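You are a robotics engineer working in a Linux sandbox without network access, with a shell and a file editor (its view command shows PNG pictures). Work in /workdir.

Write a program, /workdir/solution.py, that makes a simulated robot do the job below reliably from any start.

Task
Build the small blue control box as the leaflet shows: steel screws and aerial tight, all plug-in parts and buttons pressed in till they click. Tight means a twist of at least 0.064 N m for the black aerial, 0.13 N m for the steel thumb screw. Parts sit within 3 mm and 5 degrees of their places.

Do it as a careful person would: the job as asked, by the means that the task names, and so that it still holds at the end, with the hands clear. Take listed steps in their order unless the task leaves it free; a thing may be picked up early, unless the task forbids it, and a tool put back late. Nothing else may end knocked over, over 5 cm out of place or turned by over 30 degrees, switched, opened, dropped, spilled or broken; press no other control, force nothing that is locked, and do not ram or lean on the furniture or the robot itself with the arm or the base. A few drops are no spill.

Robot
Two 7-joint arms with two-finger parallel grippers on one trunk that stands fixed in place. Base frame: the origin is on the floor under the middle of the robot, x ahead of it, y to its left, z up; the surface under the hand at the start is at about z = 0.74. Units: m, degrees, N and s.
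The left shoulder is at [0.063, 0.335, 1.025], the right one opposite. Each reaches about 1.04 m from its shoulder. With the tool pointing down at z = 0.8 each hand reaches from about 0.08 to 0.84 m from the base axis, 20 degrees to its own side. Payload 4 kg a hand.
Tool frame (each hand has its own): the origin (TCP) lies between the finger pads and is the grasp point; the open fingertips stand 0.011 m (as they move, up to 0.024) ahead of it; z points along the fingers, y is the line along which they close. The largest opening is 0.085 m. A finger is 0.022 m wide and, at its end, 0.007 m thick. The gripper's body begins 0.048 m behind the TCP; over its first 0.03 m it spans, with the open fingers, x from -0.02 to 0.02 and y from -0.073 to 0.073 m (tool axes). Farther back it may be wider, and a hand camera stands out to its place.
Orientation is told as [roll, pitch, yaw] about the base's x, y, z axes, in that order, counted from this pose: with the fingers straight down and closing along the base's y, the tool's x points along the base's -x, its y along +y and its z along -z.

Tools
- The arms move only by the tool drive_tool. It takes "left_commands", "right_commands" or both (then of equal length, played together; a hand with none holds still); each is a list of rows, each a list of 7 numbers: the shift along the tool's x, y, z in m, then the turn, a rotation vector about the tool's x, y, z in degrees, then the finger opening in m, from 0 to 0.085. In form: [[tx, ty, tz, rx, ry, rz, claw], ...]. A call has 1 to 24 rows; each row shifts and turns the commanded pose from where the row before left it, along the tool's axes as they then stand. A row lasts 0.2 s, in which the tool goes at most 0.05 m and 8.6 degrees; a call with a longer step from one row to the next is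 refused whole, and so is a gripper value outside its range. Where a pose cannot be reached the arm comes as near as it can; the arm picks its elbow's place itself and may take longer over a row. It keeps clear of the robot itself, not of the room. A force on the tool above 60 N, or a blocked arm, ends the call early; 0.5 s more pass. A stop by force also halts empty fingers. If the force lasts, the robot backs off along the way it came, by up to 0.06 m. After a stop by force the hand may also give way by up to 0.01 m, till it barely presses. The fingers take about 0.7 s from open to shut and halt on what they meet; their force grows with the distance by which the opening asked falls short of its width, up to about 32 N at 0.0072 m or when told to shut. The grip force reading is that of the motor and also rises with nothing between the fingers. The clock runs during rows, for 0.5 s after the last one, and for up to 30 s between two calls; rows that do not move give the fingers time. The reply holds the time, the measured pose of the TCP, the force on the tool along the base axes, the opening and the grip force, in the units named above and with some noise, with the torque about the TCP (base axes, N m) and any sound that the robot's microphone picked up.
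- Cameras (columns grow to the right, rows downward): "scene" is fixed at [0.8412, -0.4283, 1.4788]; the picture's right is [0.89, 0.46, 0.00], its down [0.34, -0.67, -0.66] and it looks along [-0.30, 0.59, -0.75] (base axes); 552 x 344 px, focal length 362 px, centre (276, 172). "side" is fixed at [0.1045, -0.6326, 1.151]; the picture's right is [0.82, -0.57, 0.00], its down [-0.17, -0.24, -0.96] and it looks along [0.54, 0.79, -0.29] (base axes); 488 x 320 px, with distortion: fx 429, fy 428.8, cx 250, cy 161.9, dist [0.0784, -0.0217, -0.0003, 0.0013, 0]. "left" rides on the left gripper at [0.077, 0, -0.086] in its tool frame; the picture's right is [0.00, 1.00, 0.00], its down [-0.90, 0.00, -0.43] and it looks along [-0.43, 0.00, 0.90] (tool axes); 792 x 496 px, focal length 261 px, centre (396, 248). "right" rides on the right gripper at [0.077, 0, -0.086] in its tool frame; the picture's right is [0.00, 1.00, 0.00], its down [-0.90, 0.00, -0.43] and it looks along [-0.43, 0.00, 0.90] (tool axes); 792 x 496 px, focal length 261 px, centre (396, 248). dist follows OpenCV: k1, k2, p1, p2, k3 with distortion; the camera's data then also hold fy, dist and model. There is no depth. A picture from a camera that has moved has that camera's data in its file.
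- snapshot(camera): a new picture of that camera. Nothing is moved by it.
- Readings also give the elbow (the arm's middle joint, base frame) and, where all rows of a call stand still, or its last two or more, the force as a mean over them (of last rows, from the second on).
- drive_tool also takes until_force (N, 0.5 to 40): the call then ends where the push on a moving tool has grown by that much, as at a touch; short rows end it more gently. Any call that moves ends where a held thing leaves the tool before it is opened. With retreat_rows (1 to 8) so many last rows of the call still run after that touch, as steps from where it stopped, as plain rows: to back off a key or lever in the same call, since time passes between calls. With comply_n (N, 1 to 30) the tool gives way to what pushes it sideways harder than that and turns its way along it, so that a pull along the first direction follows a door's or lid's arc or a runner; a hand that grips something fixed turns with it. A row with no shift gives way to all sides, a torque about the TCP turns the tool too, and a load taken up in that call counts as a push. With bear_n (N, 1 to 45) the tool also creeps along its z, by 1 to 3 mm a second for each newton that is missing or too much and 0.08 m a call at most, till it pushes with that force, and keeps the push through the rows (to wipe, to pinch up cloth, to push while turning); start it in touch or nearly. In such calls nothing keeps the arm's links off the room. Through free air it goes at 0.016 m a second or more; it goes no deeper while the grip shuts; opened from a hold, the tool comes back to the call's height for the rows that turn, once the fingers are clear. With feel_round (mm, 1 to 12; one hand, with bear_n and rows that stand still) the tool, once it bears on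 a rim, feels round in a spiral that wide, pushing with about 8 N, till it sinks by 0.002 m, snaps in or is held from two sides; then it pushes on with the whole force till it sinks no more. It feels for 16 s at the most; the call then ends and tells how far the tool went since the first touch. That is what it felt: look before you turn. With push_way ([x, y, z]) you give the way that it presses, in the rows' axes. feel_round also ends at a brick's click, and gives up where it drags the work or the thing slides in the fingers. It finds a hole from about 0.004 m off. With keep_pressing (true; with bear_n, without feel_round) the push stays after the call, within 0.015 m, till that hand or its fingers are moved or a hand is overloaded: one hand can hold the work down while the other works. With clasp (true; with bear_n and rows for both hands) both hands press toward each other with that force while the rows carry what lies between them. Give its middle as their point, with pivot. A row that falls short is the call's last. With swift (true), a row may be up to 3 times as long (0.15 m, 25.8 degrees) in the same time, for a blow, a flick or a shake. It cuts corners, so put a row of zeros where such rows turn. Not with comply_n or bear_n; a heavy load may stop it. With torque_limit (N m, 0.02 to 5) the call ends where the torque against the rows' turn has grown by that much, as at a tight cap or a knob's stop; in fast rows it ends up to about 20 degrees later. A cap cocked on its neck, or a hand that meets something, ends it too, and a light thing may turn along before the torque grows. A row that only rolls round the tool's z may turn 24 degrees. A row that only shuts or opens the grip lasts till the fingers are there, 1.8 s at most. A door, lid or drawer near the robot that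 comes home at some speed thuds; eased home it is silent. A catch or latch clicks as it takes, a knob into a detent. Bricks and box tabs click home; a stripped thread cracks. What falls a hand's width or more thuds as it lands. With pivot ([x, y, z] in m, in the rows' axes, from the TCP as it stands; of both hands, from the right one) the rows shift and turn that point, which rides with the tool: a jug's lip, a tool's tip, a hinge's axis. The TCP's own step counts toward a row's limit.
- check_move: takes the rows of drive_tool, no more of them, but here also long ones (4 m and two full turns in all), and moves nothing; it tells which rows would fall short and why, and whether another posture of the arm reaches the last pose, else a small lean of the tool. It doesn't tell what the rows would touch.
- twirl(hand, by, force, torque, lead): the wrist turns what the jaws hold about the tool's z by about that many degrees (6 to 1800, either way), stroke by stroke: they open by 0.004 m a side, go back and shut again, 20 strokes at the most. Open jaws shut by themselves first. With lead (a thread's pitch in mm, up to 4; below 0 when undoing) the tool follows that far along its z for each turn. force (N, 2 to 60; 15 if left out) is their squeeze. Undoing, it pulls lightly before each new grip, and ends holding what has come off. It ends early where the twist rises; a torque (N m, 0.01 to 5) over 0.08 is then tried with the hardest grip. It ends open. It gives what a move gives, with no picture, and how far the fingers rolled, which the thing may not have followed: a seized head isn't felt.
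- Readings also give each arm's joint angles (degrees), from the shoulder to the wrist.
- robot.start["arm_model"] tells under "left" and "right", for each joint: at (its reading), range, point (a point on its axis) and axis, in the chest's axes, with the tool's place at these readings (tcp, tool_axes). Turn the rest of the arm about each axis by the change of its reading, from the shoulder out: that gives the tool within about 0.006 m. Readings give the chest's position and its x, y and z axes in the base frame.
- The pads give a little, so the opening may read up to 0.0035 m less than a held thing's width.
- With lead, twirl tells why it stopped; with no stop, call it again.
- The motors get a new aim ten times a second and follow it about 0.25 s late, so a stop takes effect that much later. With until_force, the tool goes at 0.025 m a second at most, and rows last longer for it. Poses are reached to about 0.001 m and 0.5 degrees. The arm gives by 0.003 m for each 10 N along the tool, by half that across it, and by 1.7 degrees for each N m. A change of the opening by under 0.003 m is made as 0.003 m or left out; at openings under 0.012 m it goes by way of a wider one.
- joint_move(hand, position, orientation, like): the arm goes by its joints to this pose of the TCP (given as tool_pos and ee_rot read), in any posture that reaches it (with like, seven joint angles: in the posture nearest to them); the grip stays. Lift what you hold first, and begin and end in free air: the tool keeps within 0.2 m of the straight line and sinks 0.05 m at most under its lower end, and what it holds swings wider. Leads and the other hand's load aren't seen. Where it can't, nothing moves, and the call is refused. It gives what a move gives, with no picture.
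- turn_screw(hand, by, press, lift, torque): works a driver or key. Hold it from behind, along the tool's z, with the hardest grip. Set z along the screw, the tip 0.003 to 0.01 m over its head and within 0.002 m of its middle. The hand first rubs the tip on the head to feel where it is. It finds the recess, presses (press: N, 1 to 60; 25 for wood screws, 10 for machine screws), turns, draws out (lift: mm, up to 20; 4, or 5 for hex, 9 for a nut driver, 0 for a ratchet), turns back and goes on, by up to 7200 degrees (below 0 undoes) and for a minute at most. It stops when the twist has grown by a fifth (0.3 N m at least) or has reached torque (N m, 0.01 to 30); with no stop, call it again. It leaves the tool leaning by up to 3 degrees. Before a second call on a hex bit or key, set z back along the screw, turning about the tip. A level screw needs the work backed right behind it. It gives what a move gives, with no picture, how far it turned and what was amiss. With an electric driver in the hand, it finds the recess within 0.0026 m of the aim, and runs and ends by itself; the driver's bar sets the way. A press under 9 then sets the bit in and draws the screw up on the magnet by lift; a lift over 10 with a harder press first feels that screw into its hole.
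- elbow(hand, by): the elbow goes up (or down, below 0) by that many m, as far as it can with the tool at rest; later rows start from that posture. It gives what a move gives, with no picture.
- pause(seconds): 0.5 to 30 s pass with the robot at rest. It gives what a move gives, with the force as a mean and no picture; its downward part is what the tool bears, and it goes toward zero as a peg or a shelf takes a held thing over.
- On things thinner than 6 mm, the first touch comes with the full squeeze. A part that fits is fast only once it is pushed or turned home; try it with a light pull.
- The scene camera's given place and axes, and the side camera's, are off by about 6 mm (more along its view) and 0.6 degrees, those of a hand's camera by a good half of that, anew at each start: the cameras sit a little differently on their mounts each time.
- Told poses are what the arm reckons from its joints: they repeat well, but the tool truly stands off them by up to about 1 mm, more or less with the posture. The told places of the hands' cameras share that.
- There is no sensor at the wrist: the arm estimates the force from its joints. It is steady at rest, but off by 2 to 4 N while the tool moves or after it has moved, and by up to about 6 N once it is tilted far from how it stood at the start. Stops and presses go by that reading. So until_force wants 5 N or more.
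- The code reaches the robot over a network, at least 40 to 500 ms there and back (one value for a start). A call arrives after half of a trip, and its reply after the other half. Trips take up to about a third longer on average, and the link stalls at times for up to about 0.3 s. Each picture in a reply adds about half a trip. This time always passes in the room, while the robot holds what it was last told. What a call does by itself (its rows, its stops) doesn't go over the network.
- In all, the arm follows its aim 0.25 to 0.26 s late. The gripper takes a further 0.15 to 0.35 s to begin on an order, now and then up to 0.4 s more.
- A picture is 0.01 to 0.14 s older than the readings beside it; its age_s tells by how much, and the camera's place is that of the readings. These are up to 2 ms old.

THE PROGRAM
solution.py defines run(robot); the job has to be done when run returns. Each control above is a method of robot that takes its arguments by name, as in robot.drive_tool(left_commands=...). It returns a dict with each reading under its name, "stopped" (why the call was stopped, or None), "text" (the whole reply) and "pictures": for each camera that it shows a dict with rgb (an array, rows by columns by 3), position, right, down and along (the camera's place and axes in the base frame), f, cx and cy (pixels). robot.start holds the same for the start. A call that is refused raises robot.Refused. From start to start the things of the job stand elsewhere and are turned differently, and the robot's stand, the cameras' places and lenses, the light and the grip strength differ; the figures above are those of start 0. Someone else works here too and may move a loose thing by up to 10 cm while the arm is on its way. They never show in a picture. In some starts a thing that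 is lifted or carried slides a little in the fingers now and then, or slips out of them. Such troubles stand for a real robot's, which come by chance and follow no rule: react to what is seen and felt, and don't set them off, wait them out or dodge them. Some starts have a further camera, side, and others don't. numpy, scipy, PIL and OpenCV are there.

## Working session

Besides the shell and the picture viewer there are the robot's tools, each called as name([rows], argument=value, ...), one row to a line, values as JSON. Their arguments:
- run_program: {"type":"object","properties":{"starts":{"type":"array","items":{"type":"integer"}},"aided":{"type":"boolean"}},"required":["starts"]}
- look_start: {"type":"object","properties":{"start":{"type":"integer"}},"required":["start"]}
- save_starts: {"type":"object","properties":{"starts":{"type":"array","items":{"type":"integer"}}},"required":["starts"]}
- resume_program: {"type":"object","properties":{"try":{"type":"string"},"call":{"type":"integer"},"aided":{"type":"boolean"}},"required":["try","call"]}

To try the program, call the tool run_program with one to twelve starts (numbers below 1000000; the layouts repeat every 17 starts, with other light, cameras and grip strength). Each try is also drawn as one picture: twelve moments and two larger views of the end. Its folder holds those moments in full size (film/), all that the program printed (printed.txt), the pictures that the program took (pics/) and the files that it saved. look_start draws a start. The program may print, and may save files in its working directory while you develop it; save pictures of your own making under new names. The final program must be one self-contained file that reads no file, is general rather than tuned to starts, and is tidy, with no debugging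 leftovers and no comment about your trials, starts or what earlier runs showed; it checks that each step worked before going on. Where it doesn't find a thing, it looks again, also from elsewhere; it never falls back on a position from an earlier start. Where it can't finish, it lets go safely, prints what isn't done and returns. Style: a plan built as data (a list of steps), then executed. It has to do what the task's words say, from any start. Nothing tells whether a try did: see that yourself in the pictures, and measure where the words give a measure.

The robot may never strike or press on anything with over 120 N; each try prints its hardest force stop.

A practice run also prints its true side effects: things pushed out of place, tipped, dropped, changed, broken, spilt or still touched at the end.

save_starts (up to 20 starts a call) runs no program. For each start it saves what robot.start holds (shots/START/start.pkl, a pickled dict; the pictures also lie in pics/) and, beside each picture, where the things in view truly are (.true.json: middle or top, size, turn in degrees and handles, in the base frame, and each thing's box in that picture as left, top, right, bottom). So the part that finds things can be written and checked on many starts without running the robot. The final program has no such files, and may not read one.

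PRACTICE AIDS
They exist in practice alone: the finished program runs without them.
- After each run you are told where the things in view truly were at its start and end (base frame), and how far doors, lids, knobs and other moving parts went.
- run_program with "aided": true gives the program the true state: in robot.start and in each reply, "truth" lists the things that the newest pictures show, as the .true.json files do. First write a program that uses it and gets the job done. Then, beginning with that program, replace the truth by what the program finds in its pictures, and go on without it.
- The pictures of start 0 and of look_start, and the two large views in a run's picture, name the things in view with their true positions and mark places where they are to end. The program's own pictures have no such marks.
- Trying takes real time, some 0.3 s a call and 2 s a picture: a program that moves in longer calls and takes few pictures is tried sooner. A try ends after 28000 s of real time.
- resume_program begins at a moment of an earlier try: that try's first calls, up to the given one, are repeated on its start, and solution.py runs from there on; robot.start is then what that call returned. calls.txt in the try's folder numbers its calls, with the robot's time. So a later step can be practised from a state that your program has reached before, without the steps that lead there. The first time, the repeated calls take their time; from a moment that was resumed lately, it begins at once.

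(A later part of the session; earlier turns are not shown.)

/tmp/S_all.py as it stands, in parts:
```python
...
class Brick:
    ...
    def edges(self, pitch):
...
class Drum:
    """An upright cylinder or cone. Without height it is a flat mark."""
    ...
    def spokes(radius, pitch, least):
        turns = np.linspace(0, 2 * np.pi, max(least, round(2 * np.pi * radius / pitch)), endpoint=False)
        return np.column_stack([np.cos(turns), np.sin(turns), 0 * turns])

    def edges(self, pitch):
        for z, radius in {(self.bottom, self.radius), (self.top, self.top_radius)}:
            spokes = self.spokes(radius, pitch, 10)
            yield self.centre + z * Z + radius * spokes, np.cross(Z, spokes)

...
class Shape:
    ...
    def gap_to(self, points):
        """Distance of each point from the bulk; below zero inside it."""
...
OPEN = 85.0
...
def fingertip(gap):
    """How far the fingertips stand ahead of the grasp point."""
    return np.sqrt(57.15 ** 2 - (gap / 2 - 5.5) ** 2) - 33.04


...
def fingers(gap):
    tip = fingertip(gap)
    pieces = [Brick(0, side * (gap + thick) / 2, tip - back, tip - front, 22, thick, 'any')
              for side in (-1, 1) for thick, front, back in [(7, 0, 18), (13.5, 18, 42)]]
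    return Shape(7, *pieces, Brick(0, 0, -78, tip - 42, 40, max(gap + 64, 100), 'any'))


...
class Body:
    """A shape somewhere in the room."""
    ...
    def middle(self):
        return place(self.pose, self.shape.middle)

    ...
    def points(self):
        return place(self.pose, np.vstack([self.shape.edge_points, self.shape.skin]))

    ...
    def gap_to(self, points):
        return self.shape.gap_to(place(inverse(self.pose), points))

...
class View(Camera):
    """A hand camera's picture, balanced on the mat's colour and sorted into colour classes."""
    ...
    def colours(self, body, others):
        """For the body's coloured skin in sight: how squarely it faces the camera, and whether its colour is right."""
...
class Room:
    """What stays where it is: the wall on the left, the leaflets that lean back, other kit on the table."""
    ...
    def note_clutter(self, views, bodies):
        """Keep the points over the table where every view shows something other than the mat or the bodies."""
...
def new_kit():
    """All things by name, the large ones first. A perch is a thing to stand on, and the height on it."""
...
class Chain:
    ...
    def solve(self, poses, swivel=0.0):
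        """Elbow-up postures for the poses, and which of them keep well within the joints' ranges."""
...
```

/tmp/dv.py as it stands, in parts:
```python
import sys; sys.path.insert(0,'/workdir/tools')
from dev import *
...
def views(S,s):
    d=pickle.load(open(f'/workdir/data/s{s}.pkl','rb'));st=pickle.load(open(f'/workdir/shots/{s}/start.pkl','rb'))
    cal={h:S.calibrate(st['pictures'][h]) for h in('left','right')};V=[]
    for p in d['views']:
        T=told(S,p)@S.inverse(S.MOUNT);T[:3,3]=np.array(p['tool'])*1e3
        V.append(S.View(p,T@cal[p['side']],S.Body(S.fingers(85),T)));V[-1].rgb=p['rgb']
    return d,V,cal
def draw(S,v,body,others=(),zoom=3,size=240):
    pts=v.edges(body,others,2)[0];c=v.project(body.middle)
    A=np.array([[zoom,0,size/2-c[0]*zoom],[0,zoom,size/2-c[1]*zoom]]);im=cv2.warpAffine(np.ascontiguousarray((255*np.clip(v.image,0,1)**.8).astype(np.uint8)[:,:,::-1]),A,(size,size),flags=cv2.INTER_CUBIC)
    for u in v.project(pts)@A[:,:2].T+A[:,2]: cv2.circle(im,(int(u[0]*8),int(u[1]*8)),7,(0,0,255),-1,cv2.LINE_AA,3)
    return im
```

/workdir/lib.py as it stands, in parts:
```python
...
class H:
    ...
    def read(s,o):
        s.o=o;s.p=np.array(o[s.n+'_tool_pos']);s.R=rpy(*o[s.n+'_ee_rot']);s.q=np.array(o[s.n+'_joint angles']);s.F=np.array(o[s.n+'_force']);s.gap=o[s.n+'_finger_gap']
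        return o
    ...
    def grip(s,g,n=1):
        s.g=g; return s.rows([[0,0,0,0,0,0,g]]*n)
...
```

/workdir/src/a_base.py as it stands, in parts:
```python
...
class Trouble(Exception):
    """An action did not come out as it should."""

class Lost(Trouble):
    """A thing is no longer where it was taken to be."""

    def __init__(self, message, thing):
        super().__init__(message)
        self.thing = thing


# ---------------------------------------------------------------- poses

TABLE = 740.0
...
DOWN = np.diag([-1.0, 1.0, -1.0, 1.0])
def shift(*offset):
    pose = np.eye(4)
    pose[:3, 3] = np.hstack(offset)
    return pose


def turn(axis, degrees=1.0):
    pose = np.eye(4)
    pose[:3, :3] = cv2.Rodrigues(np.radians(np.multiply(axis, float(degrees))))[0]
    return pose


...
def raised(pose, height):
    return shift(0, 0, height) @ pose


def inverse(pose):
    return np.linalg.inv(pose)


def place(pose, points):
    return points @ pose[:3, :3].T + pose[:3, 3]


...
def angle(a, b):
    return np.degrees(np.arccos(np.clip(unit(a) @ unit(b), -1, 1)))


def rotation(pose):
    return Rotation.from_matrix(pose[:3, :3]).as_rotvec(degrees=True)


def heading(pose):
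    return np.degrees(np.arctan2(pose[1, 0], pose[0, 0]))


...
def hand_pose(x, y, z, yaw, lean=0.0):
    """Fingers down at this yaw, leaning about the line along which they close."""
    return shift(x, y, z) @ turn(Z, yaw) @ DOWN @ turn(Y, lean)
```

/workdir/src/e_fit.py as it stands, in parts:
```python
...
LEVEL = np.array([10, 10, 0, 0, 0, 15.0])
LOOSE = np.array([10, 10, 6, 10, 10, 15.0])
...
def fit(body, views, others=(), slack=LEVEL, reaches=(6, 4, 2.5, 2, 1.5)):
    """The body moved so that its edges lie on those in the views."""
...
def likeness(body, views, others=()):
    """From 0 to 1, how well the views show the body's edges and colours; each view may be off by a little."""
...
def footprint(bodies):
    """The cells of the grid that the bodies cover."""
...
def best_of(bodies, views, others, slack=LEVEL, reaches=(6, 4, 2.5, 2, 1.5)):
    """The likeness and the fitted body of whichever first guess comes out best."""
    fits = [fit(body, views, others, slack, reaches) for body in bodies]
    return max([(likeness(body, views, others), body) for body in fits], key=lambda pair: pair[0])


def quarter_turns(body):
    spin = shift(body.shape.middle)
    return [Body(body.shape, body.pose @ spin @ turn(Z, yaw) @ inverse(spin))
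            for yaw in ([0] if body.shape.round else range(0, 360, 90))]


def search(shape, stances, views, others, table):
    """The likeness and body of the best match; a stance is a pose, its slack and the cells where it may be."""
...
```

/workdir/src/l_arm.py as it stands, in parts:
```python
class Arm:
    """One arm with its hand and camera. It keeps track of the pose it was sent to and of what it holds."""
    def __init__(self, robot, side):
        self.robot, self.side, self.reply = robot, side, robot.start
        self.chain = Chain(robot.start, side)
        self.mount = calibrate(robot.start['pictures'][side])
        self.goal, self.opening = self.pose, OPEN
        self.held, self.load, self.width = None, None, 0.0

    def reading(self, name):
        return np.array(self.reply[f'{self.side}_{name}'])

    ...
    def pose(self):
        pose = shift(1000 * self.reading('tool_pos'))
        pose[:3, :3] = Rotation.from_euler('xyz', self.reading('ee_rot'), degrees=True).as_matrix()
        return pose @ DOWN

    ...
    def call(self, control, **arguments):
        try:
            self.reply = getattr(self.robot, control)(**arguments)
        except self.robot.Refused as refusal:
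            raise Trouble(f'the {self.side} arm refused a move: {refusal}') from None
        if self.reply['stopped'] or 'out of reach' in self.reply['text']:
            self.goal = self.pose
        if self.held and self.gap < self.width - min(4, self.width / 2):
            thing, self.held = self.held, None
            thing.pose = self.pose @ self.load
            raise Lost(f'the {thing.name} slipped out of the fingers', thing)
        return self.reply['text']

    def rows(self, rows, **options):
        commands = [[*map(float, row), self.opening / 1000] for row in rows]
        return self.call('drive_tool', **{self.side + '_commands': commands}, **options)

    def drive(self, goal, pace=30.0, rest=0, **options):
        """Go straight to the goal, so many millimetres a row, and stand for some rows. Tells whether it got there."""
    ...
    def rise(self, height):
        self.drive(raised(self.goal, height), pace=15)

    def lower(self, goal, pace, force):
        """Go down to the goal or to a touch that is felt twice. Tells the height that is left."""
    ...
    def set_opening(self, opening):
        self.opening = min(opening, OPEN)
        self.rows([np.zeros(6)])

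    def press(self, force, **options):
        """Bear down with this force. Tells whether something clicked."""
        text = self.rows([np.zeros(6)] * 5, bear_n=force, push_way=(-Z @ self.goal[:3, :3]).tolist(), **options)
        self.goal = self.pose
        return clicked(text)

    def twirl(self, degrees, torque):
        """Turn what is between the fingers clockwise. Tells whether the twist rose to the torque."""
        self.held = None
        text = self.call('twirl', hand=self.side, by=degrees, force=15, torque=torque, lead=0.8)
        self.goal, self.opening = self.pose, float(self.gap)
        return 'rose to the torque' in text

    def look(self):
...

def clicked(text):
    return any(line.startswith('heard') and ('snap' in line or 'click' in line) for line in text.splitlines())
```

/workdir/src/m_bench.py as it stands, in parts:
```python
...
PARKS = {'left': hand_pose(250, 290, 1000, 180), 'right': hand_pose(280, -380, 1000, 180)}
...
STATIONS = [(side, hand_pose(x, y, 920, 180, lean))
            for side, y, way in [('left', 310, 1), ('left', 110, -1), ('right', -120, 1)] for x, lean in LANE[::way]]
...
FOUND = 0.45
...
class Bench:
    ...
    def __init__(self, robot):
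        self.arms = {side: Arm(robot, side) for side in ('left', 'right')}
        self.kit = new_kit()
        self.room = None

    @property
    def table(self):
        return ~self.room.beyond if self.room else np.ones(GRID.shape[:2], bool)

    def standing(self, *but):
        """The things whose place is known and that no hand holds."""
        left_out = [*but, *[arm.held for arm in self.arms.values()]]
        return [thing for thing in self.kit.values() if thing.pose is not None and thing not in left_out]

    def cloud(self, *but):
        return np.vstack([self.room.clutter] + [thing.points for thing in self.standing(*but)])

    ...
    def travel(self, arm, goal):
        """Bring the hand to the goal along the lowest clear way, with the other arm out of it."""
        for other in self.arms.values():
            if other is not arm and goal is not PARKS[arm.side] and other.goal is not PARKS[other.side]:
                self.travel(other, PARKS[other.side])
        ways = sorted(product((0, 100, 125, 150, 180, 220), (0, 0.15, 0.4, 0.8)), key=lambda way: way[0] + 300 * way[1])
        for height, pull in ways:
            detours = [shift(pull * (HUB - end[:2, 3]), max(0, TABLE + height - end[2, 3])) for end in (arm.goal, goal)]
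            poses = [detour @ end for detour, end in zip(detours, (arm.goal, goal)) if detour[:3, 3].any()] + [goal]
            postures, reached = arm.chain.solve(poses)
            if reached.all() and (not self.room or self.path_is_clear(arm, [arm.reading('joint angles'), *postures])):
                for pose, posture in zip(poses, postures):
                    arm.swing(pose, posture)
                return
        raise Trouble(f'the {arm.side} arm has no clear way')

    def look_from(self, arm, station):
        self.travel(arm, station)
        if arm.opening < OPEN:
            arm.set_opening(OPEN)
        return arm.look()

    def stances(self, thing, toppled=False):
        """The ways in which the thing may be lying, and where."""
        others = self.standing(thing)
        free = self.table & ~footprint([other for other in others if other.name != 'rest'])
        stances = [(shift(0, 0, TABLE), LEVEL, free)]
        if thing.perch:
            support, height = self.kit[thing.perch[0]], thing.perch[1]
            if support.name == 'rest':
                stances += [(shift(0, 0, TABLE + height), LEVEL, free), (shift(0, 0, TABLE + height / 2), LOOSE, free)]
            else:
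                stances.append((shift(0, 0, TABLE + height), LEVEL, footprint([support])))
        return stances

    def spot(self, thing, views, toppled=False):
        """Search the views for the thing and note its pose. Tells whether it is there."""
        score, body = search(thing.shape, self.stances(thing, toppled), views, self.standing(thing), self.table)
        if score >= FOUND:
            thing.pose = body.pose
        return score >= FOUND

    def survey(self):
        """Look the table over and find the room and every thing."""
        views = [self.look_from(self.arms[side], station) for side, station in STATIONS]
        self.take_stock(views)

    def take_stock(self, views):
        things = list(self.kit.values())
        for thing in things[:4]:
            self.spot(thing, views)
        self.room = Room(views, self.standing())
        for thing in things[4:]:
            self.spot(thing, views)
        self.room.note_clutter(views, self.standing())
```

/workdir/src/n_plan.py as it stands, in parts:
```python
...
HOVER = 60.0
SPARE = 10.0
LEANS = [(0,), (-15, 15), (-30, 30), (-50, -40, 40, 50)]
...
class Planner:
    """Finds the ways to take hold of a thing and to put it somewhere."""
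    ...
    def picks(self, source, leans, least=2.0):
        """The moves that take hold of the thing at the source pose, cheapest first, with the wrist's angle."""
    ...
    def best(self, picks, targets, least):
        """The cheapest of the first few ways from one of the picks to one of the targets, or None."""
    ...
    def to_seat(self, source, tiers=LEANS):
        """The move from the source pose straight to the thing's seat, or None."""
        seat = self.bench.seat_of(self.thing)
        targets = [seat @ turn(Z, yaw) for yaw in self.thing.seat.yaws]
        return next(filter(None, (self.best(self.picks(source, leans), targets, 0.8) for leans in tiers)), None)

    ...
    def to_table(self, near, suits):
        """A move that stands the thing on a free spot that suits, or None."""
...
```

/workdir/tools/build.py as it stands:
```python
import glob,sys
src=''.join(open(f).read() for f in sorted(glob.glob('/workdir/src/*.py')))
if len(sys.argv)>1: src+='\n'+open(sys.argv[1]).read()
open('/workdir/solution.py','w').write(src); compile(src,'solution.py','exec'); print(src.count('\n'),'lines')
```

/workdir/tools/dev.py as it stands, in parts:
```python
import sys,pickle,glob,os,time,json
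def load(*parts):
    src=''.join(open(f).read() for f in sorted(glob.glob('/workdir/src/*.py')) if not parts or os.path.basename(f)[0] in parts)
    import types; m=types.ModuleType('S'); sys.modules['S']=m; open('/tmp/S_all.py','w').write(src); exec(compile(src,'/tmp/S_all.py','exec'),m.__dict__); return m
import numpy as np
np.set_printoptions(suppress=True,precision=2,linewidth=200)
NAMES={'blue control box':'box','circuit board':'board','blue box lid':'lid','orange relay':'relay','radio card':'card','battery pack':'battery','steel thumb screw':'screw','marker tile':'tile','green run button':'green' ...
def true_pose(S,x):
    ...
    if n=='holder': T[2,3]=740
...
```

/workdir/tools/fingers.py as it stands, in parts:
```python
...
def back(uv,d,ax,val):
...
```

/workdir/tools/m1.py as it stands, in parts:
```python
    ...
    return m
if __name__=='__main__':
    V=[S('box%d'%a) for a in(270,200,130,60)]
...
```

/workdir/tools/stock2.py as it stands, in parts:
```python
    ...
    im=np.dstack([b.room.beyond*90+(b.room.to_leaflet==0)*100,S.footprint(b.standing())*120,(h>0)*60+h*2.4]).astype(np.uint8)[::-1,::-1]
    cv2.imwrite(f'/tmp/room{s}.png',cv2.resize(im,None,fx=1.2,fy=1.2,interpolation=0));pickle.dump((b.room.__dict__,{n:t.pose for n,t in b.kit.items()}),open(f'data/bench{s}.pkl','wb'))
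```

```bash
cd /workdir && python3 - <<'E'
s=open('src/m_bench.py').read()
i=s.index('    def look_from(self')
s=s[:i]+'''    def look_from(self, arm, station):
        self.travel(arm, station)
        if not arm.held and arm.opening < OPEN:
            arm.set_opening(OPEN)
        return arm.look()

    def stances(self, thing):
        """The ways in which the thing may be lying, and where."""
        if thing.fitted:
            return [(shift(0, 0, TABLE + (thing.seat.at[2] if thing.seat else 0)), LEVEL, self.table)]
        free = self.table & ~footprint([other for other in self.standing(thing) if other.name != 'rest'])
        stances = [(shift(0, 0, TABLE), LEVEL, free)]
        if thing.perch:
            support, height = self.kit[thing.perch[0]], thing.perch[1]
            if support.name == 'rest':
                stances += [(shift(0, 0, TABLE + height), LEVEL, free), (shift(0, 0, TABLE + height / 2), LOOSE, free)]
            elif support.pose is not None:
                stances.append((shift(0, 0, TABLE + height), LEVEL, footprint([support])))
        return stances

    def spot(self, thing, views, others):
        """Search the views for the thing and note its pose. Tells whether it is there."""
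        score, body = search(thing.shape, self.stances(thing), views, others, self.table)
        if score >= FOUND:
            self.note(thing, body.pose)
        return score >= FOUND

    def note(self, thing, pose):
        """Note the thing's pose; what has been built moves as one."""
        for other in self.standing(thing) if thing.fitted else ():
            if other.fitted:
                other.pose = pose @ inverse(thing.pose) @ other.pose
        thing.pose = pose

    def survey(self):
        """Look the table over, each time from other places, and find the room and every thing."""
        aside = shift(SIDESTEPS[self.surveys % len(SIDESTEPS)])
        self.surveys += 1
        views = []
        for side, station in STATIONS:
            try:
                views.append(self.look_from(self.arms[side], aside @ station))
            except NoWay:
                continue
        self.take_stock(views)
        self.in_doubt = False

    def take_stock(self, views):
        built = [thing for thing in self.standing() if thing.fitted]
        held = [arm.held for arm in self.arms.values()]
        loose = [thing for thing in self.kit.values() if not thing.fitted and thing not in held]
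        for thing in loose:
            thing.pose = None
        for thing in [thing for thing in built if thing.name in ('box', 'lid')][-1:]:
            if not self.spot(thing, views, []):
                raise Lost(f'the {thing.name} is not to be seen')
        for thing in [thing for thing in loose if thing.shape.size > 50]:
            self.spot(thing, views, self.standing())
        self.room = self.room or Room(views, self.standing())
        for thing in [thing for thing in loose if thing.pose is None]:
            self.spot(thing, views, self.standing())
        self.room.note_clutter(views, self.standing())
'''
s=s.replace('''        self.room = None
''','''        self.room, self.surveys, self.in_doubt = None, 0, True
''').replace('''HUB = ''','''SIDESTEPS = [(0, 0, 0), (-30, -70, -10), (25, -35, 20)]
HUB = ''').replace("raise Trouble(f'the {arm.side} arm has no clear way')","raise NoWay(f'the {arm.side} arm has no clear way')")
s=s.replace('''    def cloud(self''','''    def seat_of(self, part):
        host = self.kit[part.seat.host]
        return (host.pose if host.fitted or not host.seat else self.seat_of(host)) @ shift(part.seat.at)

    def seats_of(self, part):
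        return [self.seat_of(part) @ turn(Z, yaw) for yaw in part.seat.yaws]

    def cloud(self''')
open('src/m_bench.py','w').write(s)
s=open('src/a_base.py').read()
i=s.index('class Lost');j=s.index('# ------')
s=s[:i]+'''class Lost(Trouble):
    """A thing is no longer where it was taken to be."""


class NoWay(Trouble):
    """An arm cannot get to where it is needed."""


'''+s[j:]
open('src/a_base.py','w').write(s)
s=open('src/l_arm.py').read()
s=s.replace("""            thing.pose = self.pose @ self.load
            raise Lost(f'the {thing.name} slipped out of the fingers', thing)""","""            thing.pose = None
            raise Lost(f'the {thing.name} slipped out of the fingers')""")
open('src/l_arm.py','w').write(s)
s=open('src/n_plan.py').read()
s=s.replace("""        seat = self.bench.seat_of(self.thing)
        targets = [seat @ turn(Z, yaw) for yaw in self.thing.seat.yaws]
""","""        targets = self.bench.seats_of(self.thing)
""")
open('src/n_plan.py','w').write(s)
E
cat > src/p_job.py <<'E'


# ---------------------------------------------------------------- handling

SEEN = 0.35
STEADY = np.array([1.0, 1.0, 0.3, 0, 0, 1.0])


class Builder(Bench):
    """Takes the parts and fits them, checking each action by sight, touch and sound."""

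    def __init__(self, robot):
        super().__init__(robot)
        self.move = None

    def measure(self, thing, view, load=None):
        """Fit the thing to a close view. Tells how far it was from where it was taken to be."""
        before, others = thing.middle, self.standing(thing) + [load] * bool(load)
        slack = LEVEL if thing.pose[2, 2] > 0.999 else LOOSE * 0.3
        guesses = quarter_turns(thing) if thing.name == 'tile' else [thing]
        score, body = best_of(guesses, [view], others, slack, (9, 6, 4, 2.5, 2, 1.5))
        if score >= SEEN:
            self.note(thing, body.pose)
        elif not self.spot(thing, [view], [other for other in self.standing() if other.fitted < (not thing.fitted)]):
            raise Lost(f'the {thing.name} is not where it was')
        return np.linalg.norm(thing.middle - before)

    def reach_for(self, move):
        """Measure the thing from above and bring the open fingers down round it."""
        arm, thing, hover = move.arm, move.thing, move.hover
        heading_before = thing.pose
        view = self.look_from(arm, raised(thing.pose @ move.grasp, hover))
        if self.measure(thing, view) > 10 or np.linalg.norm(rotation(inverse(heading_before) @ thing.pose)) > 15:
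            raise Lost(f'the {thing.name} has moved')
        arm.set_opening(move.opening)
        arm.drive(raised(thing.pose @ move.grasp, hover), rest=1)
        if arm.lower(thing.pose @ move.grasp, pace=5, force=8) > 2:
            raise Lost(f'the fingers met something beside the {thing.name}')

    def take(self, move):
        arm, thing, width = move.arm, move.thing, move.grip.width
        self.reach_for(move)
        arm.set_opening(0)
        if not width - min(4, width / 2) < arm.gap < width + 2.5:
            arm.set_opening(max(arm.gap, width) + SPARE)
            raise Lost(f'the fingers did not close on the {thing.name}')
        arm.held, arm.load, arm.width, self.move = thing, inverse(move.grasp), width, move
        arm.rise(HOVER)

    def let_go(self, pose):
        """Leave the held thing at this pose and draw back."""
        move = self.move
        move.arm.held, move.thing.pose = None, pose
        move.arm.set_opening(move.opening)
        move.arm.rise(move.hover)

    def put(self, target):
        """Stand the held thing on the table."""
        arm = self.move.arm
        tool = target @ inverse(arm.load)
        self.travel(arm, raised(tool, HOVER))
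        height = arm.lower(raised(tool, 6), pace=5, force=8) or arm.lower(raised(tool, -1), pace=1, force=6)
        if height > 12:
            raise Lost('the spot on the table is not free')
        self.let_go(target)

    def carry(self, thing, near, suits):
        """Stand the thing on the free spot that suits and is nearest."""
        move = Planner(self, thing).to_table(near, suits)
        if not move:
            raise NoWay(f'no hand can take the {thing.name} to a better place')
        self.take(move)
        self.put(move.target)

    def fetch(self, part):
        """Take the part so that it can go to its seat, by way of the table if need be."""
        if part.pose is None:
            raise Lost(f'the {part.name} is not to be seen')
        planner = Planner(self, part)
        move = planner.to_seat(part.pose)
        if not move:
            self.carry(part, HUB, lambda pose: planner.to_seat(pose, LEANS[:1]))
            move = planner.to_seat(part.pose)
        self.take(move)

    def line_up(self, height):
        """Look at the held part and its host, and bring the part to this height over its seat."""
        arm, part = self.move.arm, self.move.thing
        view = arm.look()
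        load = fit(Body(part.shape, view.hand.pose @ arm.load), [view], slack=STEADY)
        arm.load = inverse(view.hand.pose) @ load.pose
        if self.measure(self.kit[part.seat.host], view, load) > 10:
            raise Lost(f'the {part.seat.host} has moved')
        seat = min(self.seats_of(part), key=lambda seat: angle(seat[:3, 0], load.pose[:3, 0]))
        arm.drive(raised(seat, height) @ inverse(load.pose) @ arm.goal, pace=6, rest=1)
        return seat

    def insert(self, part):
        """Bring the part into the mouth of its seat, and keep hold of it. Returns the seat."""
        if not (self.move and self.move.arm.held):
            self.fetch(part)
        arm, rim = self.move.arm, part.seat.rim
        move = Planner(self, part).best([(self.move, arm.reading('joint angles')[6])], self.seats_of(part), 0.5)
        if not move:
            raise NoWay(f'the {part.name} cannot go to its seat in this grip')
        self.travel(arm, raised(move.target @ move.grasp, HOVER))
        self.line_up(rim + 8)
        seat = self.line_up(rim + 3)
        height = arm.lower(raised(seat, -1) @ inverse(arm.load), pace=1, force=6) - 1
        if height > (rim + part.seat.meets) / 2:
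            arm.press(9, feel_round=3)
        return seat

    def height_over(self, seat):
        arm = self.move.arm
        return (arm.pose @ arm.load)[2, 3] - seat[2, 3]

    def confirm(self, part, seat):
        """Look whether the part sits in its seat, and count it as fitted."""
        view = self.look_from(self.move.arm, self.move.arm.goal)
        part.pose, part.fitted = seat, True
        self.measure(self.kit[part.seat.host], view)
        score, body = best_of([part], [view], self.standing(part), np.array([0.5, 0.5, 3, 2, 2, 2]))
        if score < SEEN or np.linalg.norm(body.middle - part.middle) > 2:
            part.fitted = False
            raise Lost(f'the {part.name} does not sit in its place')

    def can_work_at(self, pose):
        """Whether, with the box at this pose, an upright hand can turn freely over each seat."""
        move = pose @ inverse(self.kit['box'].pose)
        ring = 105 * Drum.spokes(1, 1, 16) + 90 * Z
        for part in self.kit.values():
            if part.seat:
                spot = (move @ self.seat_of(part))[:3, 3] + 20 * Z
                tools = [hand_pose(*spot[:2], z, yaw) for z in (spot[2], spot[2] + 100) for yaw in (180, 90)]
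                if self.room.gap_to(spot + ring).min() < 5 or not any(
                        arm.chain.solve(tools)[1].all() for arm in self.arms.values()):
                    return False
        return True

    # The steps of the plan.

    def set_out(self, box):
        if box.pose is None:
            raise Lost('the box is not to be seen')
        if not self.can_work_at(box.pose):
            self.carry(box, HUB, self.can_work_at)
            self.measure(box, self.look_from(self.move.arm, self.move.arm.goal))
        box.fitted = True

    def lay_in(self, part):
        seat = self.insert(part)
        self.let_go(seat)
        self.confirm(part, seat)

    def snap_in(self, part, force):
        seat = self.insert(part)
        arm = self.move.arm
        home = arm.clicked or arm.press(force)
        self.let_go(seat)
        if not home:
            self.push_home(part)
        self.confirm(part, seat)

    def push_home(self, part):
        """Press on the part's top with the tips of the shut fingers."""
        arm = self.move.arm
        top = place(part.pose, part.shape.high * Z)
        tool = hand_pose(*top[:2], top[2] + fingertip(0), heading(arm.goal @ DOWN))
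        self.travel(arm, raised(tool, 40))
        arm.set_opening(0)
        arm.drive(raised(tool, part.seat.rim + 3), pace=8)
        arm.lower(raised(tool, -1), pace=1, force=6)
        arm.press(36)
        arm.rise(40)

    def screw_in(self, part, torque):
        seat = self.insert(part)
        arm = self.move.arm
        if self.move.grasp[2, 2] > -0.999:
            self.let_go(raised(seat, part.seat.meets))
            self.move = Planner(self, part).picks(part.pose, (0,), 0.5)[0][0]
            self.reach_for(self.move)
            arm = self.move.arm
            arm.load = inverse(self.move.grasp)
        tight = any(arm.twirl(1500, 0.045) for _ in range(4)) and any(arm.twirl(50, torque) for _ in range(4))
        self.let_go(seat)
        if not tight:
            raise Trouble(f'the {part.name} did not come tight')
        self.confirm(part, seat)

    def back_off(self):
        """Lift any hand that is down among the things."""
        for arm in self.arms.values():
            arm.rise(max(0, TABLE + 125 - arm.goal[2, 3]))

    def carry_out(self, action, name, *efforts):
        """Try a step until it works. Tells whether it did."""
        for _ in range(6):
            try:
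                if self.in_doubt:
                    self.back_off()
                    self.survey()
                action(self, self.kit[name], *efforts)
                return True
            except Trouble as trouble:
                print(f'{name}: {trouble}')
                self.in_doubt = True
        return False

    def withdraw(self):
        self.back_off()
        for side, arm in self.arms.items():
            self.travel(arm, PARKS[side])
E
cat > src/z_main.py <<'E'


# ---------------------------------------------------------------- the job

PLAN = [
    (Builder.set_out, 'box'),
    (Builder.lay_in, 'board'),
    (Builder.snap_in, 'relay', 22),
    (Builder.snap_in, 'card', 16),
    (Builder.snap_in, 'battery', 20),
    (Builder.lay_in, 'lid'),
    (Builder.screw_in, 'first screw', 0.2),
    (Builder.screw_in, 'second screw', 0.2),
    (Builder.snap_in, 'tile', 18),
    (Builder.snap_in, 'green button', 16),
    (Builder.snap_in, 'white button', 16),
    (Builder.snap_in, 'black button', 16),
    (Builder.snap_in, 'mushroom', 16),
    (Builder.screw_in, 'aerial', 0.11),
]


def run(robot):
    builder = Builder(robot)
    for index, step in enumerate(PLAN):
        if not builder.carry_out(*step):
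            print('Not done:', ', '.join(step[1] for step in PLAN[index:]))
            break
    builder.withdraw()
E
python3 - <<'E'
s=open('/workdir/src/l_arm.py').read()
s=s.replace("""        return self.reply['text']

""","""        self.clicked |= any(line.startswith('heard') and ('snap' in line or 'click' in line)
                            for line in self.reply['text'].splitlines())
        return self.reply['text']

""").replace("self.held, self.load, self.width = None, None, 0.0","self.held, self.load, self.width, self.clicked = None, None, 0.0, False")
s=s.replace("""        text = self.rows([np.zeros(6)] * 5""","""        self.rows([np.zeros(6)] * 5""").replace("return clicked(text)","return self.clicked")
s=s[:s.index('\n\ndef clicked')]
s=s.replace("Tells whether something clicked.","Tells whether the part has clicked.")
open('/workdir/src/l_arm.py','w').write(s)
s=open('/workdir/src/p_job.py').read()
s=s.replace("""        seat = self.line_up(rim + 3)
""","""        seat = self.line_up(rim + 3)
        arm.clicked = False
""")
open('/workdir/src/p_job.py','w').write(s)
E
cat > tools/dry.py <<'E'
"""offline plan check from true layouts: needs data/bench*.pkl"""
import sys; sys.path.insert(0,'/workdir/tools')
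from dv import *
S=load()
class R: pass
for s in map(int,sys.argv[1:]):
    t0=time.time();r=R();r.start=pickle.load(open(f'shots/{s}/start.pkl','rb'));b=S.Builder(r)
    rd,poses=pickle.load(open(f'data/bench{s}.pkl','rb'));b.room=S.Room.__new__(S.Room);b.room.__dict__=rd
    for n,p in poses.items(): b.kit[n].pose=p
    out=[]
    def desc(m): return f"{m.arm.side[0]}{m.thing.grips.index(m.grip)}" + (f"/{S.angle(m.grasp[:3,2],-S.Z):.0f}" if m.grasp[2,2]>-.999 else '')+f"c{m.cost:.0f}"
    box=b.kit['box']
    if not b.can_work_at(box.pose):
        m=S.Planner(b,box).to_table(S.HUB,b.can_work_at);out.append('BOX '+(desc(m)+str(m.target[:2,3].round()) if m else 'NONE'))
        if m: box.pose=m.target
    box.fitted=True
    for st in S.PLAN[1:]:
        p=b.kit[st[1]]
        if p.pose is None: out.append(p.name+' missing');p.pose=b.seat_of(p);p.fitted=True;continue
        pl=S.Planner(b,p);m=pl.to_seat(p.pose);t=p.name[:4]+':'
        if not m:
            m=pl.to_table(S.HUB,lambda q:pl.to_seat(q,S.LEANS[:1]));t+='STAGE '+(desc(m)+str(m.target[:2,3].round()) if m else 'NONE')
            if m: p.pose=m.target;m=pl.to_seat(p.pose)
        out.append(t+(desc(m) if m else 'NONE'));p.pose=m.target if m else b.seat_of(p);p.fitted=True
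    print(s,' '.join(out),f'{time.time()-t0:.0f}s',flush=True)
E
(python3 tools/dry.py 17 26 27 28 29 13 18 20 25& python3 tools/dry.py 31 32 33 19 21 22 23 24; wait)
```

```text
17 boar:l0c5 rela:r0c4 card:l1c8 batt:l0c8 lid:r0c4 firs:l0c6 seco:l0c3 tile:l0/15c9 gree:r0c4 whit:r0c5 blac:l0c4 mush:l0c3 aeri:l0c4 4s
26 boar:r0/15c7 rela:l0c4 card:l1c8 batt:l0c8 lid:r0c5 firs:l0c5 seco:l0c4 tile:l0c6 gree:l0c7 whit:l0c4 blac:r0c4 mush:r0c3 aeri:l0c4 4s
31 boar:l0c2 rela:l0c5 card:l1c9 batt:l0c10 lid:l0/15c6 firs:l0c4 seco:l0/15c5 tile:l0c7 gree:l0c4 whit:l0c4 blac:l0c4 mush:l0c3 aeri:l0c4 8s
27 boar:l0c7 rela:l0c5 card:l1c8 batt:l0c8 lid:r0c4 firs:l0/15c5 seco:l0c3 tile:l0c8 gree:l0c4 whit:l0c5 blac:l0c4 mush:r0c3 aeri:l0c4 5s
32 BOX l0c3[400.   0.] boar:l0c3 rela:l0c5 card:l1c8 batt:l0c9 lid:r0/15c5 firs:l0c4 seco:l0c7 tile:l0c7 gree:l0c4 whit:l0c4 blac:l0c4 mush:r0c2 aeri:l0/30c11 5s
33 boar:r0c4 rela:l0c4 card:l1c8 batt:l0c9 lid:r0c4 firs:l0/15c5 seco:r0c5 tile:l0c6 gree:l0c5 whit:l0c4 blac:r0c4 mush:r0c3 aeri:l0c4 6s
28 boar:l0c5 rela:r0c4 card:l1c8 batt:STAGE NONENONE lid:r0c5 firs:l0c5 seco:l0c3 tile:r0c7 gree:r0c4 whit:l0c4 blac:r0/15c4 mush:l0c2 aeri:l0c4 6s
19 boar:l0c4 rela:l0c5 card:l1c8 batt:l0/15c9 lid:l0/15c5 firs:l0c4 seco:l0c6 tile:l0c8 gree:l0c4 whit:l0/15c5 blac:r0/15c4 mush:l0c3 aeri:l0c4 7s
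29 boar:l1c8 rela:l0c4 card:l1c9 batt:l0c8 lid:r0c4 firs:l0c4 second screw missing tile:l0c5 gree:l0c4 whit:r0/15c4 blac:l0c4 mush:l0c3 aeri:l0/30c12 7s
21 BOX l1c7[440.  60.] boar:l0c5 rela:l0c5 card:l1/15c10 batt:l0c8 lid:r0/15c10 firs:l0c4 seco:l0c3 tile:r0c7 gree:r0c4 whit:l0c4 blac:l0c4 mush:r0c2 aeri:l0/30c12 6s
13 BOX l0c3[360. -60.] boar:l0c5 rela:r0c4 card:l1c8 batt:l0c8 lid:r0c5 firs:l0/15c4 seco:l0c4 tile:l0c6 gree:r0c4 whit:r0c4 blac:r0c3 mush:r0c2 aeri:l0c4 9s
22 BOX l0c3[360.  80.] boar:r0c3 rela:l0c6 card:l1c8 batt:l0c8 lid:r0c3 firs:l0c3 seco:l0c3 tile:l0/15c8 gree:l0c4 whit:l0c4 blac:r0c3 mush:r0/15c3 aeri:l0/30c11 7s
18 boar:l0c4 rela:r0c5 card:l1c7 battery missing lid:r0c4 firs:l0c6 seco:l0/15c4 tile:l0c11 gree:l0c5 whit:r0c4 blac:r0c4 mush:l0c3 aeri:l0c4 8s
23 boar:l0c4 rela:l0c4 card:l1c7 batt:l0c8 lid:r0c6 firs:l0c3 seco:l0c3 tile:l0c7 gree:r0c4 whit:r0c4 blac:r0c4 mush:r0c3 aeri:l0c4 6s
24 BOX r1c9[ 380. -160.] boar:r0c4 rela:l0c3 card:l1c9 batt:r0c9 lid:r0c3 firs:r0c4 seco:r0c3 tile:r0c9 gree:l0c4 whit:r0c4 blac:r0c3 mush:r0c2 aeri:l0c4 8s
20 BOX l0c4[620. -20.] boar:r0c3 rela:l0c4 card:l1c8 batt:l0c9 lid:r0c6 firs:l0c6 seco:l0c3 tile:r0/15c9 gree:r0c4 whit:l0c4 blac:l0c5 mush:r0c4 aeri:l0/30c11 11s
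25 BOX l0c4[420.  80.] boar:l1c9 rela:l0c4 card:l1c8 batt:l0c8 lid:r0c6 firs:r0c4 seco:l0c3 tile:r0c7 gree:r0c4 whit:r0c4 blac:r0c4 mush:r0c2 aeri:l0c4 6s
```

```bash
cd /workdir && cat > tools/tail_log.py <<'E'
import pickle,time,traceback,re
_N={'blue control box':'box','circuit board':'board','blue box lid':'lid','orange relay':'relay','radio card':'card','battery pack':'battery','steel thumb screw':'screw','marker tile':'tile','green run button':'green button','white home button':'white button','black grip button':'black button','red stop mushroom':'mushroom','black aerial':'aerial','board rest':'rest','small parts holder':'holder'}
_L=open('log.txt','w');_G=dict(truth=[],n=0,t=0,views=0,best=None)
def _log(*a): print(f"[{_G['n']} {_G['t']:.0f}]",*a,file=_L,flush=True)
def _r(v,k=1): return '('+' '.join(f'{x:.{k}f}' for x in np.ravel(v))+')'
def _true(name,body):
    k='screw' if 'screw' in name else name
    c=[x for x in _G['truth'] if _N.get(x['name'])==k]
    if not c: return 'no truth'
    x=min(c,key=lambda x:np.linalg.norm(np.array(x['centre'])*1e3-body.middle))
    per={'box':360,'lid':360,'board':360,'tile':360,'holder':180,'rest':180,'battery':180,'relay':180,'card':180}.get(k)
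    dy=0 if not per else (heading(body.pose)-x['yaw']+per/2)%per-per/2
    return f"err{_r([*(body.middle[:2]-np.array(x['centre'][:2])*1e3),body.points[:,2].min()-x['foot_top_z'][0]*1e3,dy])} tilt {x.get('tilt')}"
class _R:
    def __init__(s,r): s.r=r;s.start=r.start;s.Refused=r.Refused
    def __getattr__(s,k):
        f=getattr(s.r,k)
        def g(**kw):
            try: o=f(**kw)
            except s.r.Refused as e: _log('REFUSED',k,e);raise
            _G['n']+=1;_G['t']=o.get('t',_G['t'])
            t=o.get('truth');t=t['things'] if isinstance(t,dict) else t
            if t and k=='snapshot': _G['truth']=t
            if k=='snapshot': _G['pic']=dict(o['pictures'][kw['camera']])
            side='left' if 'left_commands' in kw or kw.get('hand')=='left' else 'right'
            extra=[l for l in o['text'].splitlines() if not re.match(r'(t|left_\w+|right_\w+|left_joint angles|right_joint angles|chest \w+):',l) and l.strip() and 'picture' not in l.lower()]
            if k=='twirl' or 'bear_n' in kw or o['stopped'] or any('heard' in l for l in extra):
                _log('   ',k,{a:b for a,b in kw.items() if 'commands' not in a and a not in('push_way','hand','like')},'z %.1f gap %.1f'%(o[side+'_tool_pos'][2]*1e3,o[side+'_finger_gap']*1e3),'F',_r(o[side+'_force']),'|',' / '.join(extra)[:260])
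            return o
        return g
_best=best_of
def best_of(*a,**k):
    o=_best(*a,**k);_G['best']=o;return o
_look=Arm.look
def _lk(s):
    v=_look(s);v.pic=_G['pic'];v.n=_G['n'];v.truth=_G['truth'];v.gap=round(float(s.width if s.held else s.gap));_G['view']=v;return v
Arm.look=_lk
def _keep(v,b,tag):
    pickle.dump(dict(pic={k:(cv2.imencode('.png',x)[1] if k=='rgb' else x) for k,x in v.pic.items()},pose=v.pose,tool=v.hand.pose,gap=v.gap,truth=v.truth,kit={n:(t.pose,t.fitted) for n,t in b.kit.items()},held=[(a.held.name,a.load) for a in b.arms.values() if a.held]),open(f'v{v.n:03d}_{tag}.pkl','wb'))
def _wrap(name,before=None,after=None):
    f=getattr(Builder,name)
    def g(s,*a,**k):
        if before: before(s,*a,**k)
        try: o=f(s,*a,**k)
        except Trouble as e:
            if name in('measure','confirm','take','insert','travel'): _log('TROUBLE in',name,e,'score %.2f'%(_G['best'][0] if _G['best'] else 0))
            raise
        if after: after(s,o,*a,**k)
        return o
    setattr(Builder,name,g)
_wrap('measure',lambda s,t,v,*a,**k:_keep(v,s,t.name.split()[0]),lambda s,o,t,v,*a,**k:_log('  measure',t.name,'%.2f moved %.1f'%(_G['best'][0],o),_true(t.name,t)))
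_wrap('carry_out',lambda s,a,n,*e:_log('STEP',n))
_wrap('take',lambda s,m:_log(' take',m.thing.name,m.arm.side,'w',m.grip.width,'lean %.0f'%angle(m.grasp[:3,2],-Z),'at',_r(m.thing.middle,0),'cost %.1f'%m.cost),lambda s,o,m:_log('  gap %.1f'%m.arm.gap))
def _lu(s,o,*a,**k):
    a=s.move.arm;b=Body(a.held.shape,_G['view'].hand.pose@a.load);d=s.move.grasp@a.load
    _log('  load',_r(d[:3,3]),_r(rotation(d)),'gap %.1f'%a.gap,'%.2f'%likeness(b,[_G['view']]),_true(a.held.name,b))
_wrap('line_up',None,_lu)
_wrap('insert',None,lambda s,o,p:_log('  inserted, height %.1f'%s.height_over(o)))
_wrap('let_go',lambda s,p:_log('  let go, height %.1f'%s.height_over(p)))
_wrap('confirm',None,lambda s,o,p,*a:_log('  confirm %.2f'%_G['best'][0],_r(_G['best'][1].middle-p.middle),_true(p.name,p)))
_wrap('travel')
def _ts(s,o,views):
    _log('stock: missing',[n for n,t in s.kit.items() if t.pose is None])
    pickle.dump((s.room.__dict__,{n:t.pose for n,t in s.kit.items()}),open(f'bench{s.surveys}.pkl','wb'))
_wrap('take_stock',lambda s,views:[_keep(v,s,f'survey{s.surveys}') for v in views],_ts)
_run=run
def run(robot):
    t=time.time()
    try: _run(_R(robot))
    except Exception: _log(traceback.format_exc());raise
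    finally: _log('END real %.0f cpu %.0f'%(time.time()-t,time.process_time()))
E
python3 tools/build.py tools/tail_log.py; df -h /workdir | tail -1; du -sh runs
```

```text
1478 lines
/dev/vda        252G  2.6G   79G   4% /
816M	runs
```

run_program(starts=[17], aided=true)

```text
start 17: the program ran to its end; ended at 435 s after 306 calls; force stops 0; side effects: cb card is still touched; picture: runs/022_start17/film.png
truly, at the start (base frame, m): blue control box middle [0.6, 0.059, 0.762], turned -88.0 degrees; circuit board middle [0.435, 0.255, 0.75], turned 138.0 degrees; blue box lid middle [0.622, -0.136, 0.756], turned -91.0 degrees; orange relay middle [0.408, 0.013, 0.753], turned -117.0 degrees; radio card middle [0.694, 0.285, 0.759], turned -95.0 degrees; battery pack middle [0.455, 0.112, 0.754], turned -77.0 degrees; steel thumb screw middle [0.522, 0.33, 0.752], turned -149.0 degrees; steel thumb screw middle [0.633, 0.369, 0.752], turned 15.0 degrees; marker tile middle [0.737, 0.082, 0.747], turned -90.0 degrees; green run button middle [0.515, -0.066, 0.747], turned -106.0 degrees; white home button middle [0.695, -0.023, 0.747], turned -151.0 degrees; black grip button middle [0.459, 0.172, 0.747], turned -23.0 degrees; red stop mushroom middle [0.495, 0.016, 0.754], turned -73.0 degrees; black aerial middle [0.729, 0.199, 0.791], turned -95.0 degrees; board rest middle [0.53, 0.225, 0.746], turned -90.0 degrees; brass pinion middle [0.525, -0.345, 0.75], turned -90.0 degrees
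truly, at the end (base frame, m): blue control box middle [0.6, 0.059, 0.762], turned -88.0 degrees; circuit board middle [0.596, 0.043, 0.762], turned -88.0 degrees; blue box lid middle [0.622, -0.136, 0.756], turned -91.0 degrees; orange relay middle [0.589, 0.018, 0.77], turned -88.0 degrees; radio card middle [0.25, 0.29, 0.976], turned -90.0 degrees; battery pack middle [0.455, 0.112, 0.754], turned -77.0 degrees; steel thumb screw middle [0.522, 0.33, 0.752], turned -149.0 degrees; steel thumb screw middle [0.633, 0.369, 0.752], turned 15.0 degrees; marker tile middle [0.737, 0.082, 0.747], turned -90.0 degrees; green run button middle [0.515, -0.066, 0.747], turned -106.0 degrees; white home button middle [0.695, -0.023, 0.747], turned -151.0 degrees; black grip button middle [0.459, 0.172, 0.747], turned -23.0 degrees; red stop mushroom middle [0.495, 0.016, 0.754], turned -73.0 degrees; black aerial middle [0.729, 0.199, 0.791], turned -95.0 degrees; gripper motor middle [0.525, -0.42, 0.764], turned -82.0 degrees; brass pinion middle [0.525, -0.345, 0.75], turned -90.0 degrees
card: the board is not where it was
card: the box is not to be seen
card: the box is not to be seen
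card: the box is not to be seen
card: the box is not to be seen
card: the box is not to be seen
Not done: card, battery, lid, first screw, second screw, tile, green button, white button, black button, mushroom, aerial
```

```bash
cd /workdir && cat runs/022_start17/log.txt; cat > tools/kv.py <<'E'
"""kept views: python3 tools/kv.py out zoom size file:thing ..."""
import sys; sys.path.insert(0,'/workdir/tools')
from dv import *
def kept(S,f):
    d=pickle.load(open(f,'rb'));p=dict(d['pic']);p['rgb']=cv2.imdecode(p['rgb'],1)
    v=S.View(p,d['pose'],S.Body(S.fingers(d['gap']),d['tool']));v.rgb=p['rgb'];kit=S.new_kit()
    for n,(T,ft) in d['kit'].items(): kit[n].pose=T;kit[n].fitted=ft
    for n,l in d['held']: kit[n].pose=d['tool']@l
    return d,v,kit
if __name__=='__main__':
    S=load();ims=[]
    for a in sys.argv[4:]:
        f,n=a.split(':');d,v,kit=kept(S,glob.glob(f'/workdir/runs/{f}*.pkl')[0]);t=[x for k,x in kit.items() if k.startswith(n)][0]
        oth=[x for x in kit.values() if x is not t and x.pose is not None];b=S.fit(t,[v],oth,S.LEVEL,(9,6,4,2.5,2,1.5))
        e=v.edges(b,oth,2);c=v.colours(b,oth)
        print(a,'%.2f edges %.2f colours %.2f'%(S.likeness(b,[v],oth),(e[3]*np.exp(-(e[2]/1.1)**2)).mean(),c[0]@c[1]/c[0].sum()),b.middle-t.middle)
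        ims.append(draw(S,v,b,oth,zoom=float(sys.argv[2]),size=int(sys.argv[3])))
    k=max(1,1500//int(sys.argv[3]));ims+=[ims[0]*0]*(-len(ims)%k if len(ims)>k else 0)
    cv2.imwrite(f'/workdir/view/{sys.argv[1]}.png',np.vstack([np.hstack(ims[i:i+k]) for i in range(0,len(ims),k)]))
E
ls runs/022_start17/*.pkl | grep -v survey
```

```text
[0 0] STEP box
[40 58] stock: missing []
[40 58] STEP board
[40 58]  take board left w 20 lean 0 at (434 256 750) cost 4.9
[44 87]   measure board 0.66 moved 0.5 err(-0.4 0.7 0.0 -0.3) tilt 0
[49 96]   gap 19.9
[52 106]   measure box 0.75 moved 0.0 err(-0.7 0.4 0.0 -0.6) tilt 0
[53 109]   load (0.5 0.1 0.1) (0.0 0.0 0.1) gap 19.9 0.44 err(-0.1 0.1 -0.1 -0.6) tilt 0
[55 110]   measure box 0.70 moved 0.1 err(-0.8 0.4 0.0 -0.6) tilt 0
[56 111]   load (0.5 -0.0 0.2) (0.0 -0.0 -0.1) gap 19.9 0.42 err(-0.5 0.6 0.7 -0.7) tilt 0
[57 114]   inserted, height 0.1
[57 114]   let go, height 0.1
[63 120]   measure box 0.76 moved 0.2 err(-1.0 0.5 0.0 -0.7) tilt 0
[63 120]   confirm 0.63 (0.3 -0.0 -0.4) err(-0.6 0.4 0.0 -0.7) tilt 0
[63 120] STEP relay
[63 120]  take relay right w 22 lean 0 at (407 14 753) cost 4.1
[67 131]   measure relay 0.67 moved 1.4 err(-0.3 -0.2 0.0 -0.2) tilt 0
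[72 140]   gap 22.0
[75 144]   measure board 0.66 moved 1.2 err(0.2 -0.5 0.0 0.0) tilt 0
[76 147]   load (-0.2 -0.0 -0.0) (-0.0 0.0 0.0) gap 22.0 0.55 err(0.1 -1.1 0.6 0.2) tilt 0
[78 148]   measure board 0.55 moved 0.3 err(0.4 -0.3 0.0 0.1) tilt 0
[79 149]   load (-0.2 -0.1 -0.0) (-0.0 -0.0 0.1) gap 22.0 0.55 err(-0.2 -0.4 0.6 0.3) tilt 0
[80 152]   inserted, height 1.6
[81 153]     drive_tool {'bear_n': 22} z 794.2 gap 22.0 F (-6.7 -6.6 21.4) | left_mean force: [-0.33, 2.01, -2.27] / right_mean force: [-5.77, -5.38, 17.8] / right joints allow a turn about the tool's z of: [260.0, -140.0] / heard: snap
[81 153]   let go, height 0.3
[87 160]   measure board 0.65 moved 0.3 err(0.5 0.0 0.0 -0.1) tilt 0
[87 160]   confirm 0.88 (-0.1 0.3 1.0) err(0.3 -0.2 0.0 -0.1) tilt 0
[87 160] STEP card
[87 160]  take card left w 32 lean 0 at (693 286 760) cost 7.6
[91 170]   measure card 0.50 moved 1.0 err(-0.4 1.2 0.0 -0.3) tilt 0
[96 179]   gap 31.8
[99 182]   measure board 0.38 moved 1.8 err(-0.3 1.6 0.0 -0.1) tilt 0
[100 185]   load (0.1 0.0 -0.0) (0.0 0.0 0.2) gap 31.8 0.38 err(-0.5 -0.2 0.0 -0.1) tilt 0
[102 186] TROUBLE in measure the board is not where it was score 0.05
[102 186] TROUBLE in insert the board is not where it was score 0.05
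[306 435] END real 471 cpu 42
runs/022_start17/bench1.pkl
runs/022_start17/v044_board.pkl
runs/022_start17/v052_box.pkl
runs/022_start17/v055_box.pkl
runs/022_start17/v063_box.pkl
runs/022_start17/v067_relay.pkl
runs/022_start17/v075_board.pkl
runs/022_start17/v078_board.pkl
runs/022_start17/v087_board.pkl
runs/022_start17/v091_card.pkl
runs/022_start17/v099_board.pkl
runs/022_start17/v102_board.pkl
```

```bash
cd /workdir && python3 tools/kv.py a 1.8 500 022_start17/v052:board 022_start17/v099:board 022_start17/v102:board 022_start17/v091:card 022_start17/v078:board 022_start17/v087:board; ls runs/022_start17/pics | sed -n '22,40p'
```

```text
022_start17/v052:board 0.44 edges 0.70 colours 0.64 [ 0.   -0.01  0.  ]
022_start17/v099:board 0.38 edges 0.76 colours 0.51 [-0.77  1.6   0.  ]
022_start17/v102:board 0.18 edges 0.66 colours 0.28 [-0.06 -0.    0.  ]
022_start17/v091:card 0.50 edges 0.72 colours 0.76 [0.93 0.32 0.  ]
022_start17/v078:board 0.55 edges 0.76 colours 0.73 [0.2  0.25 0.  ]
022_start17/v087:board 0.65 edges 0.83 colours 0.80 [0.09 0.34 0.  ]
029_left.png
032_left.json
032_left.png
037_right.json
037_right.png
041_right.json
041_right.png
044_right.json
044_right.png
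048_right.json
048_right.png
053_left.json
053_left.png
064_left.json
064_left.png
067_left.json
067_left.png
077_left.json
077_left.png
```

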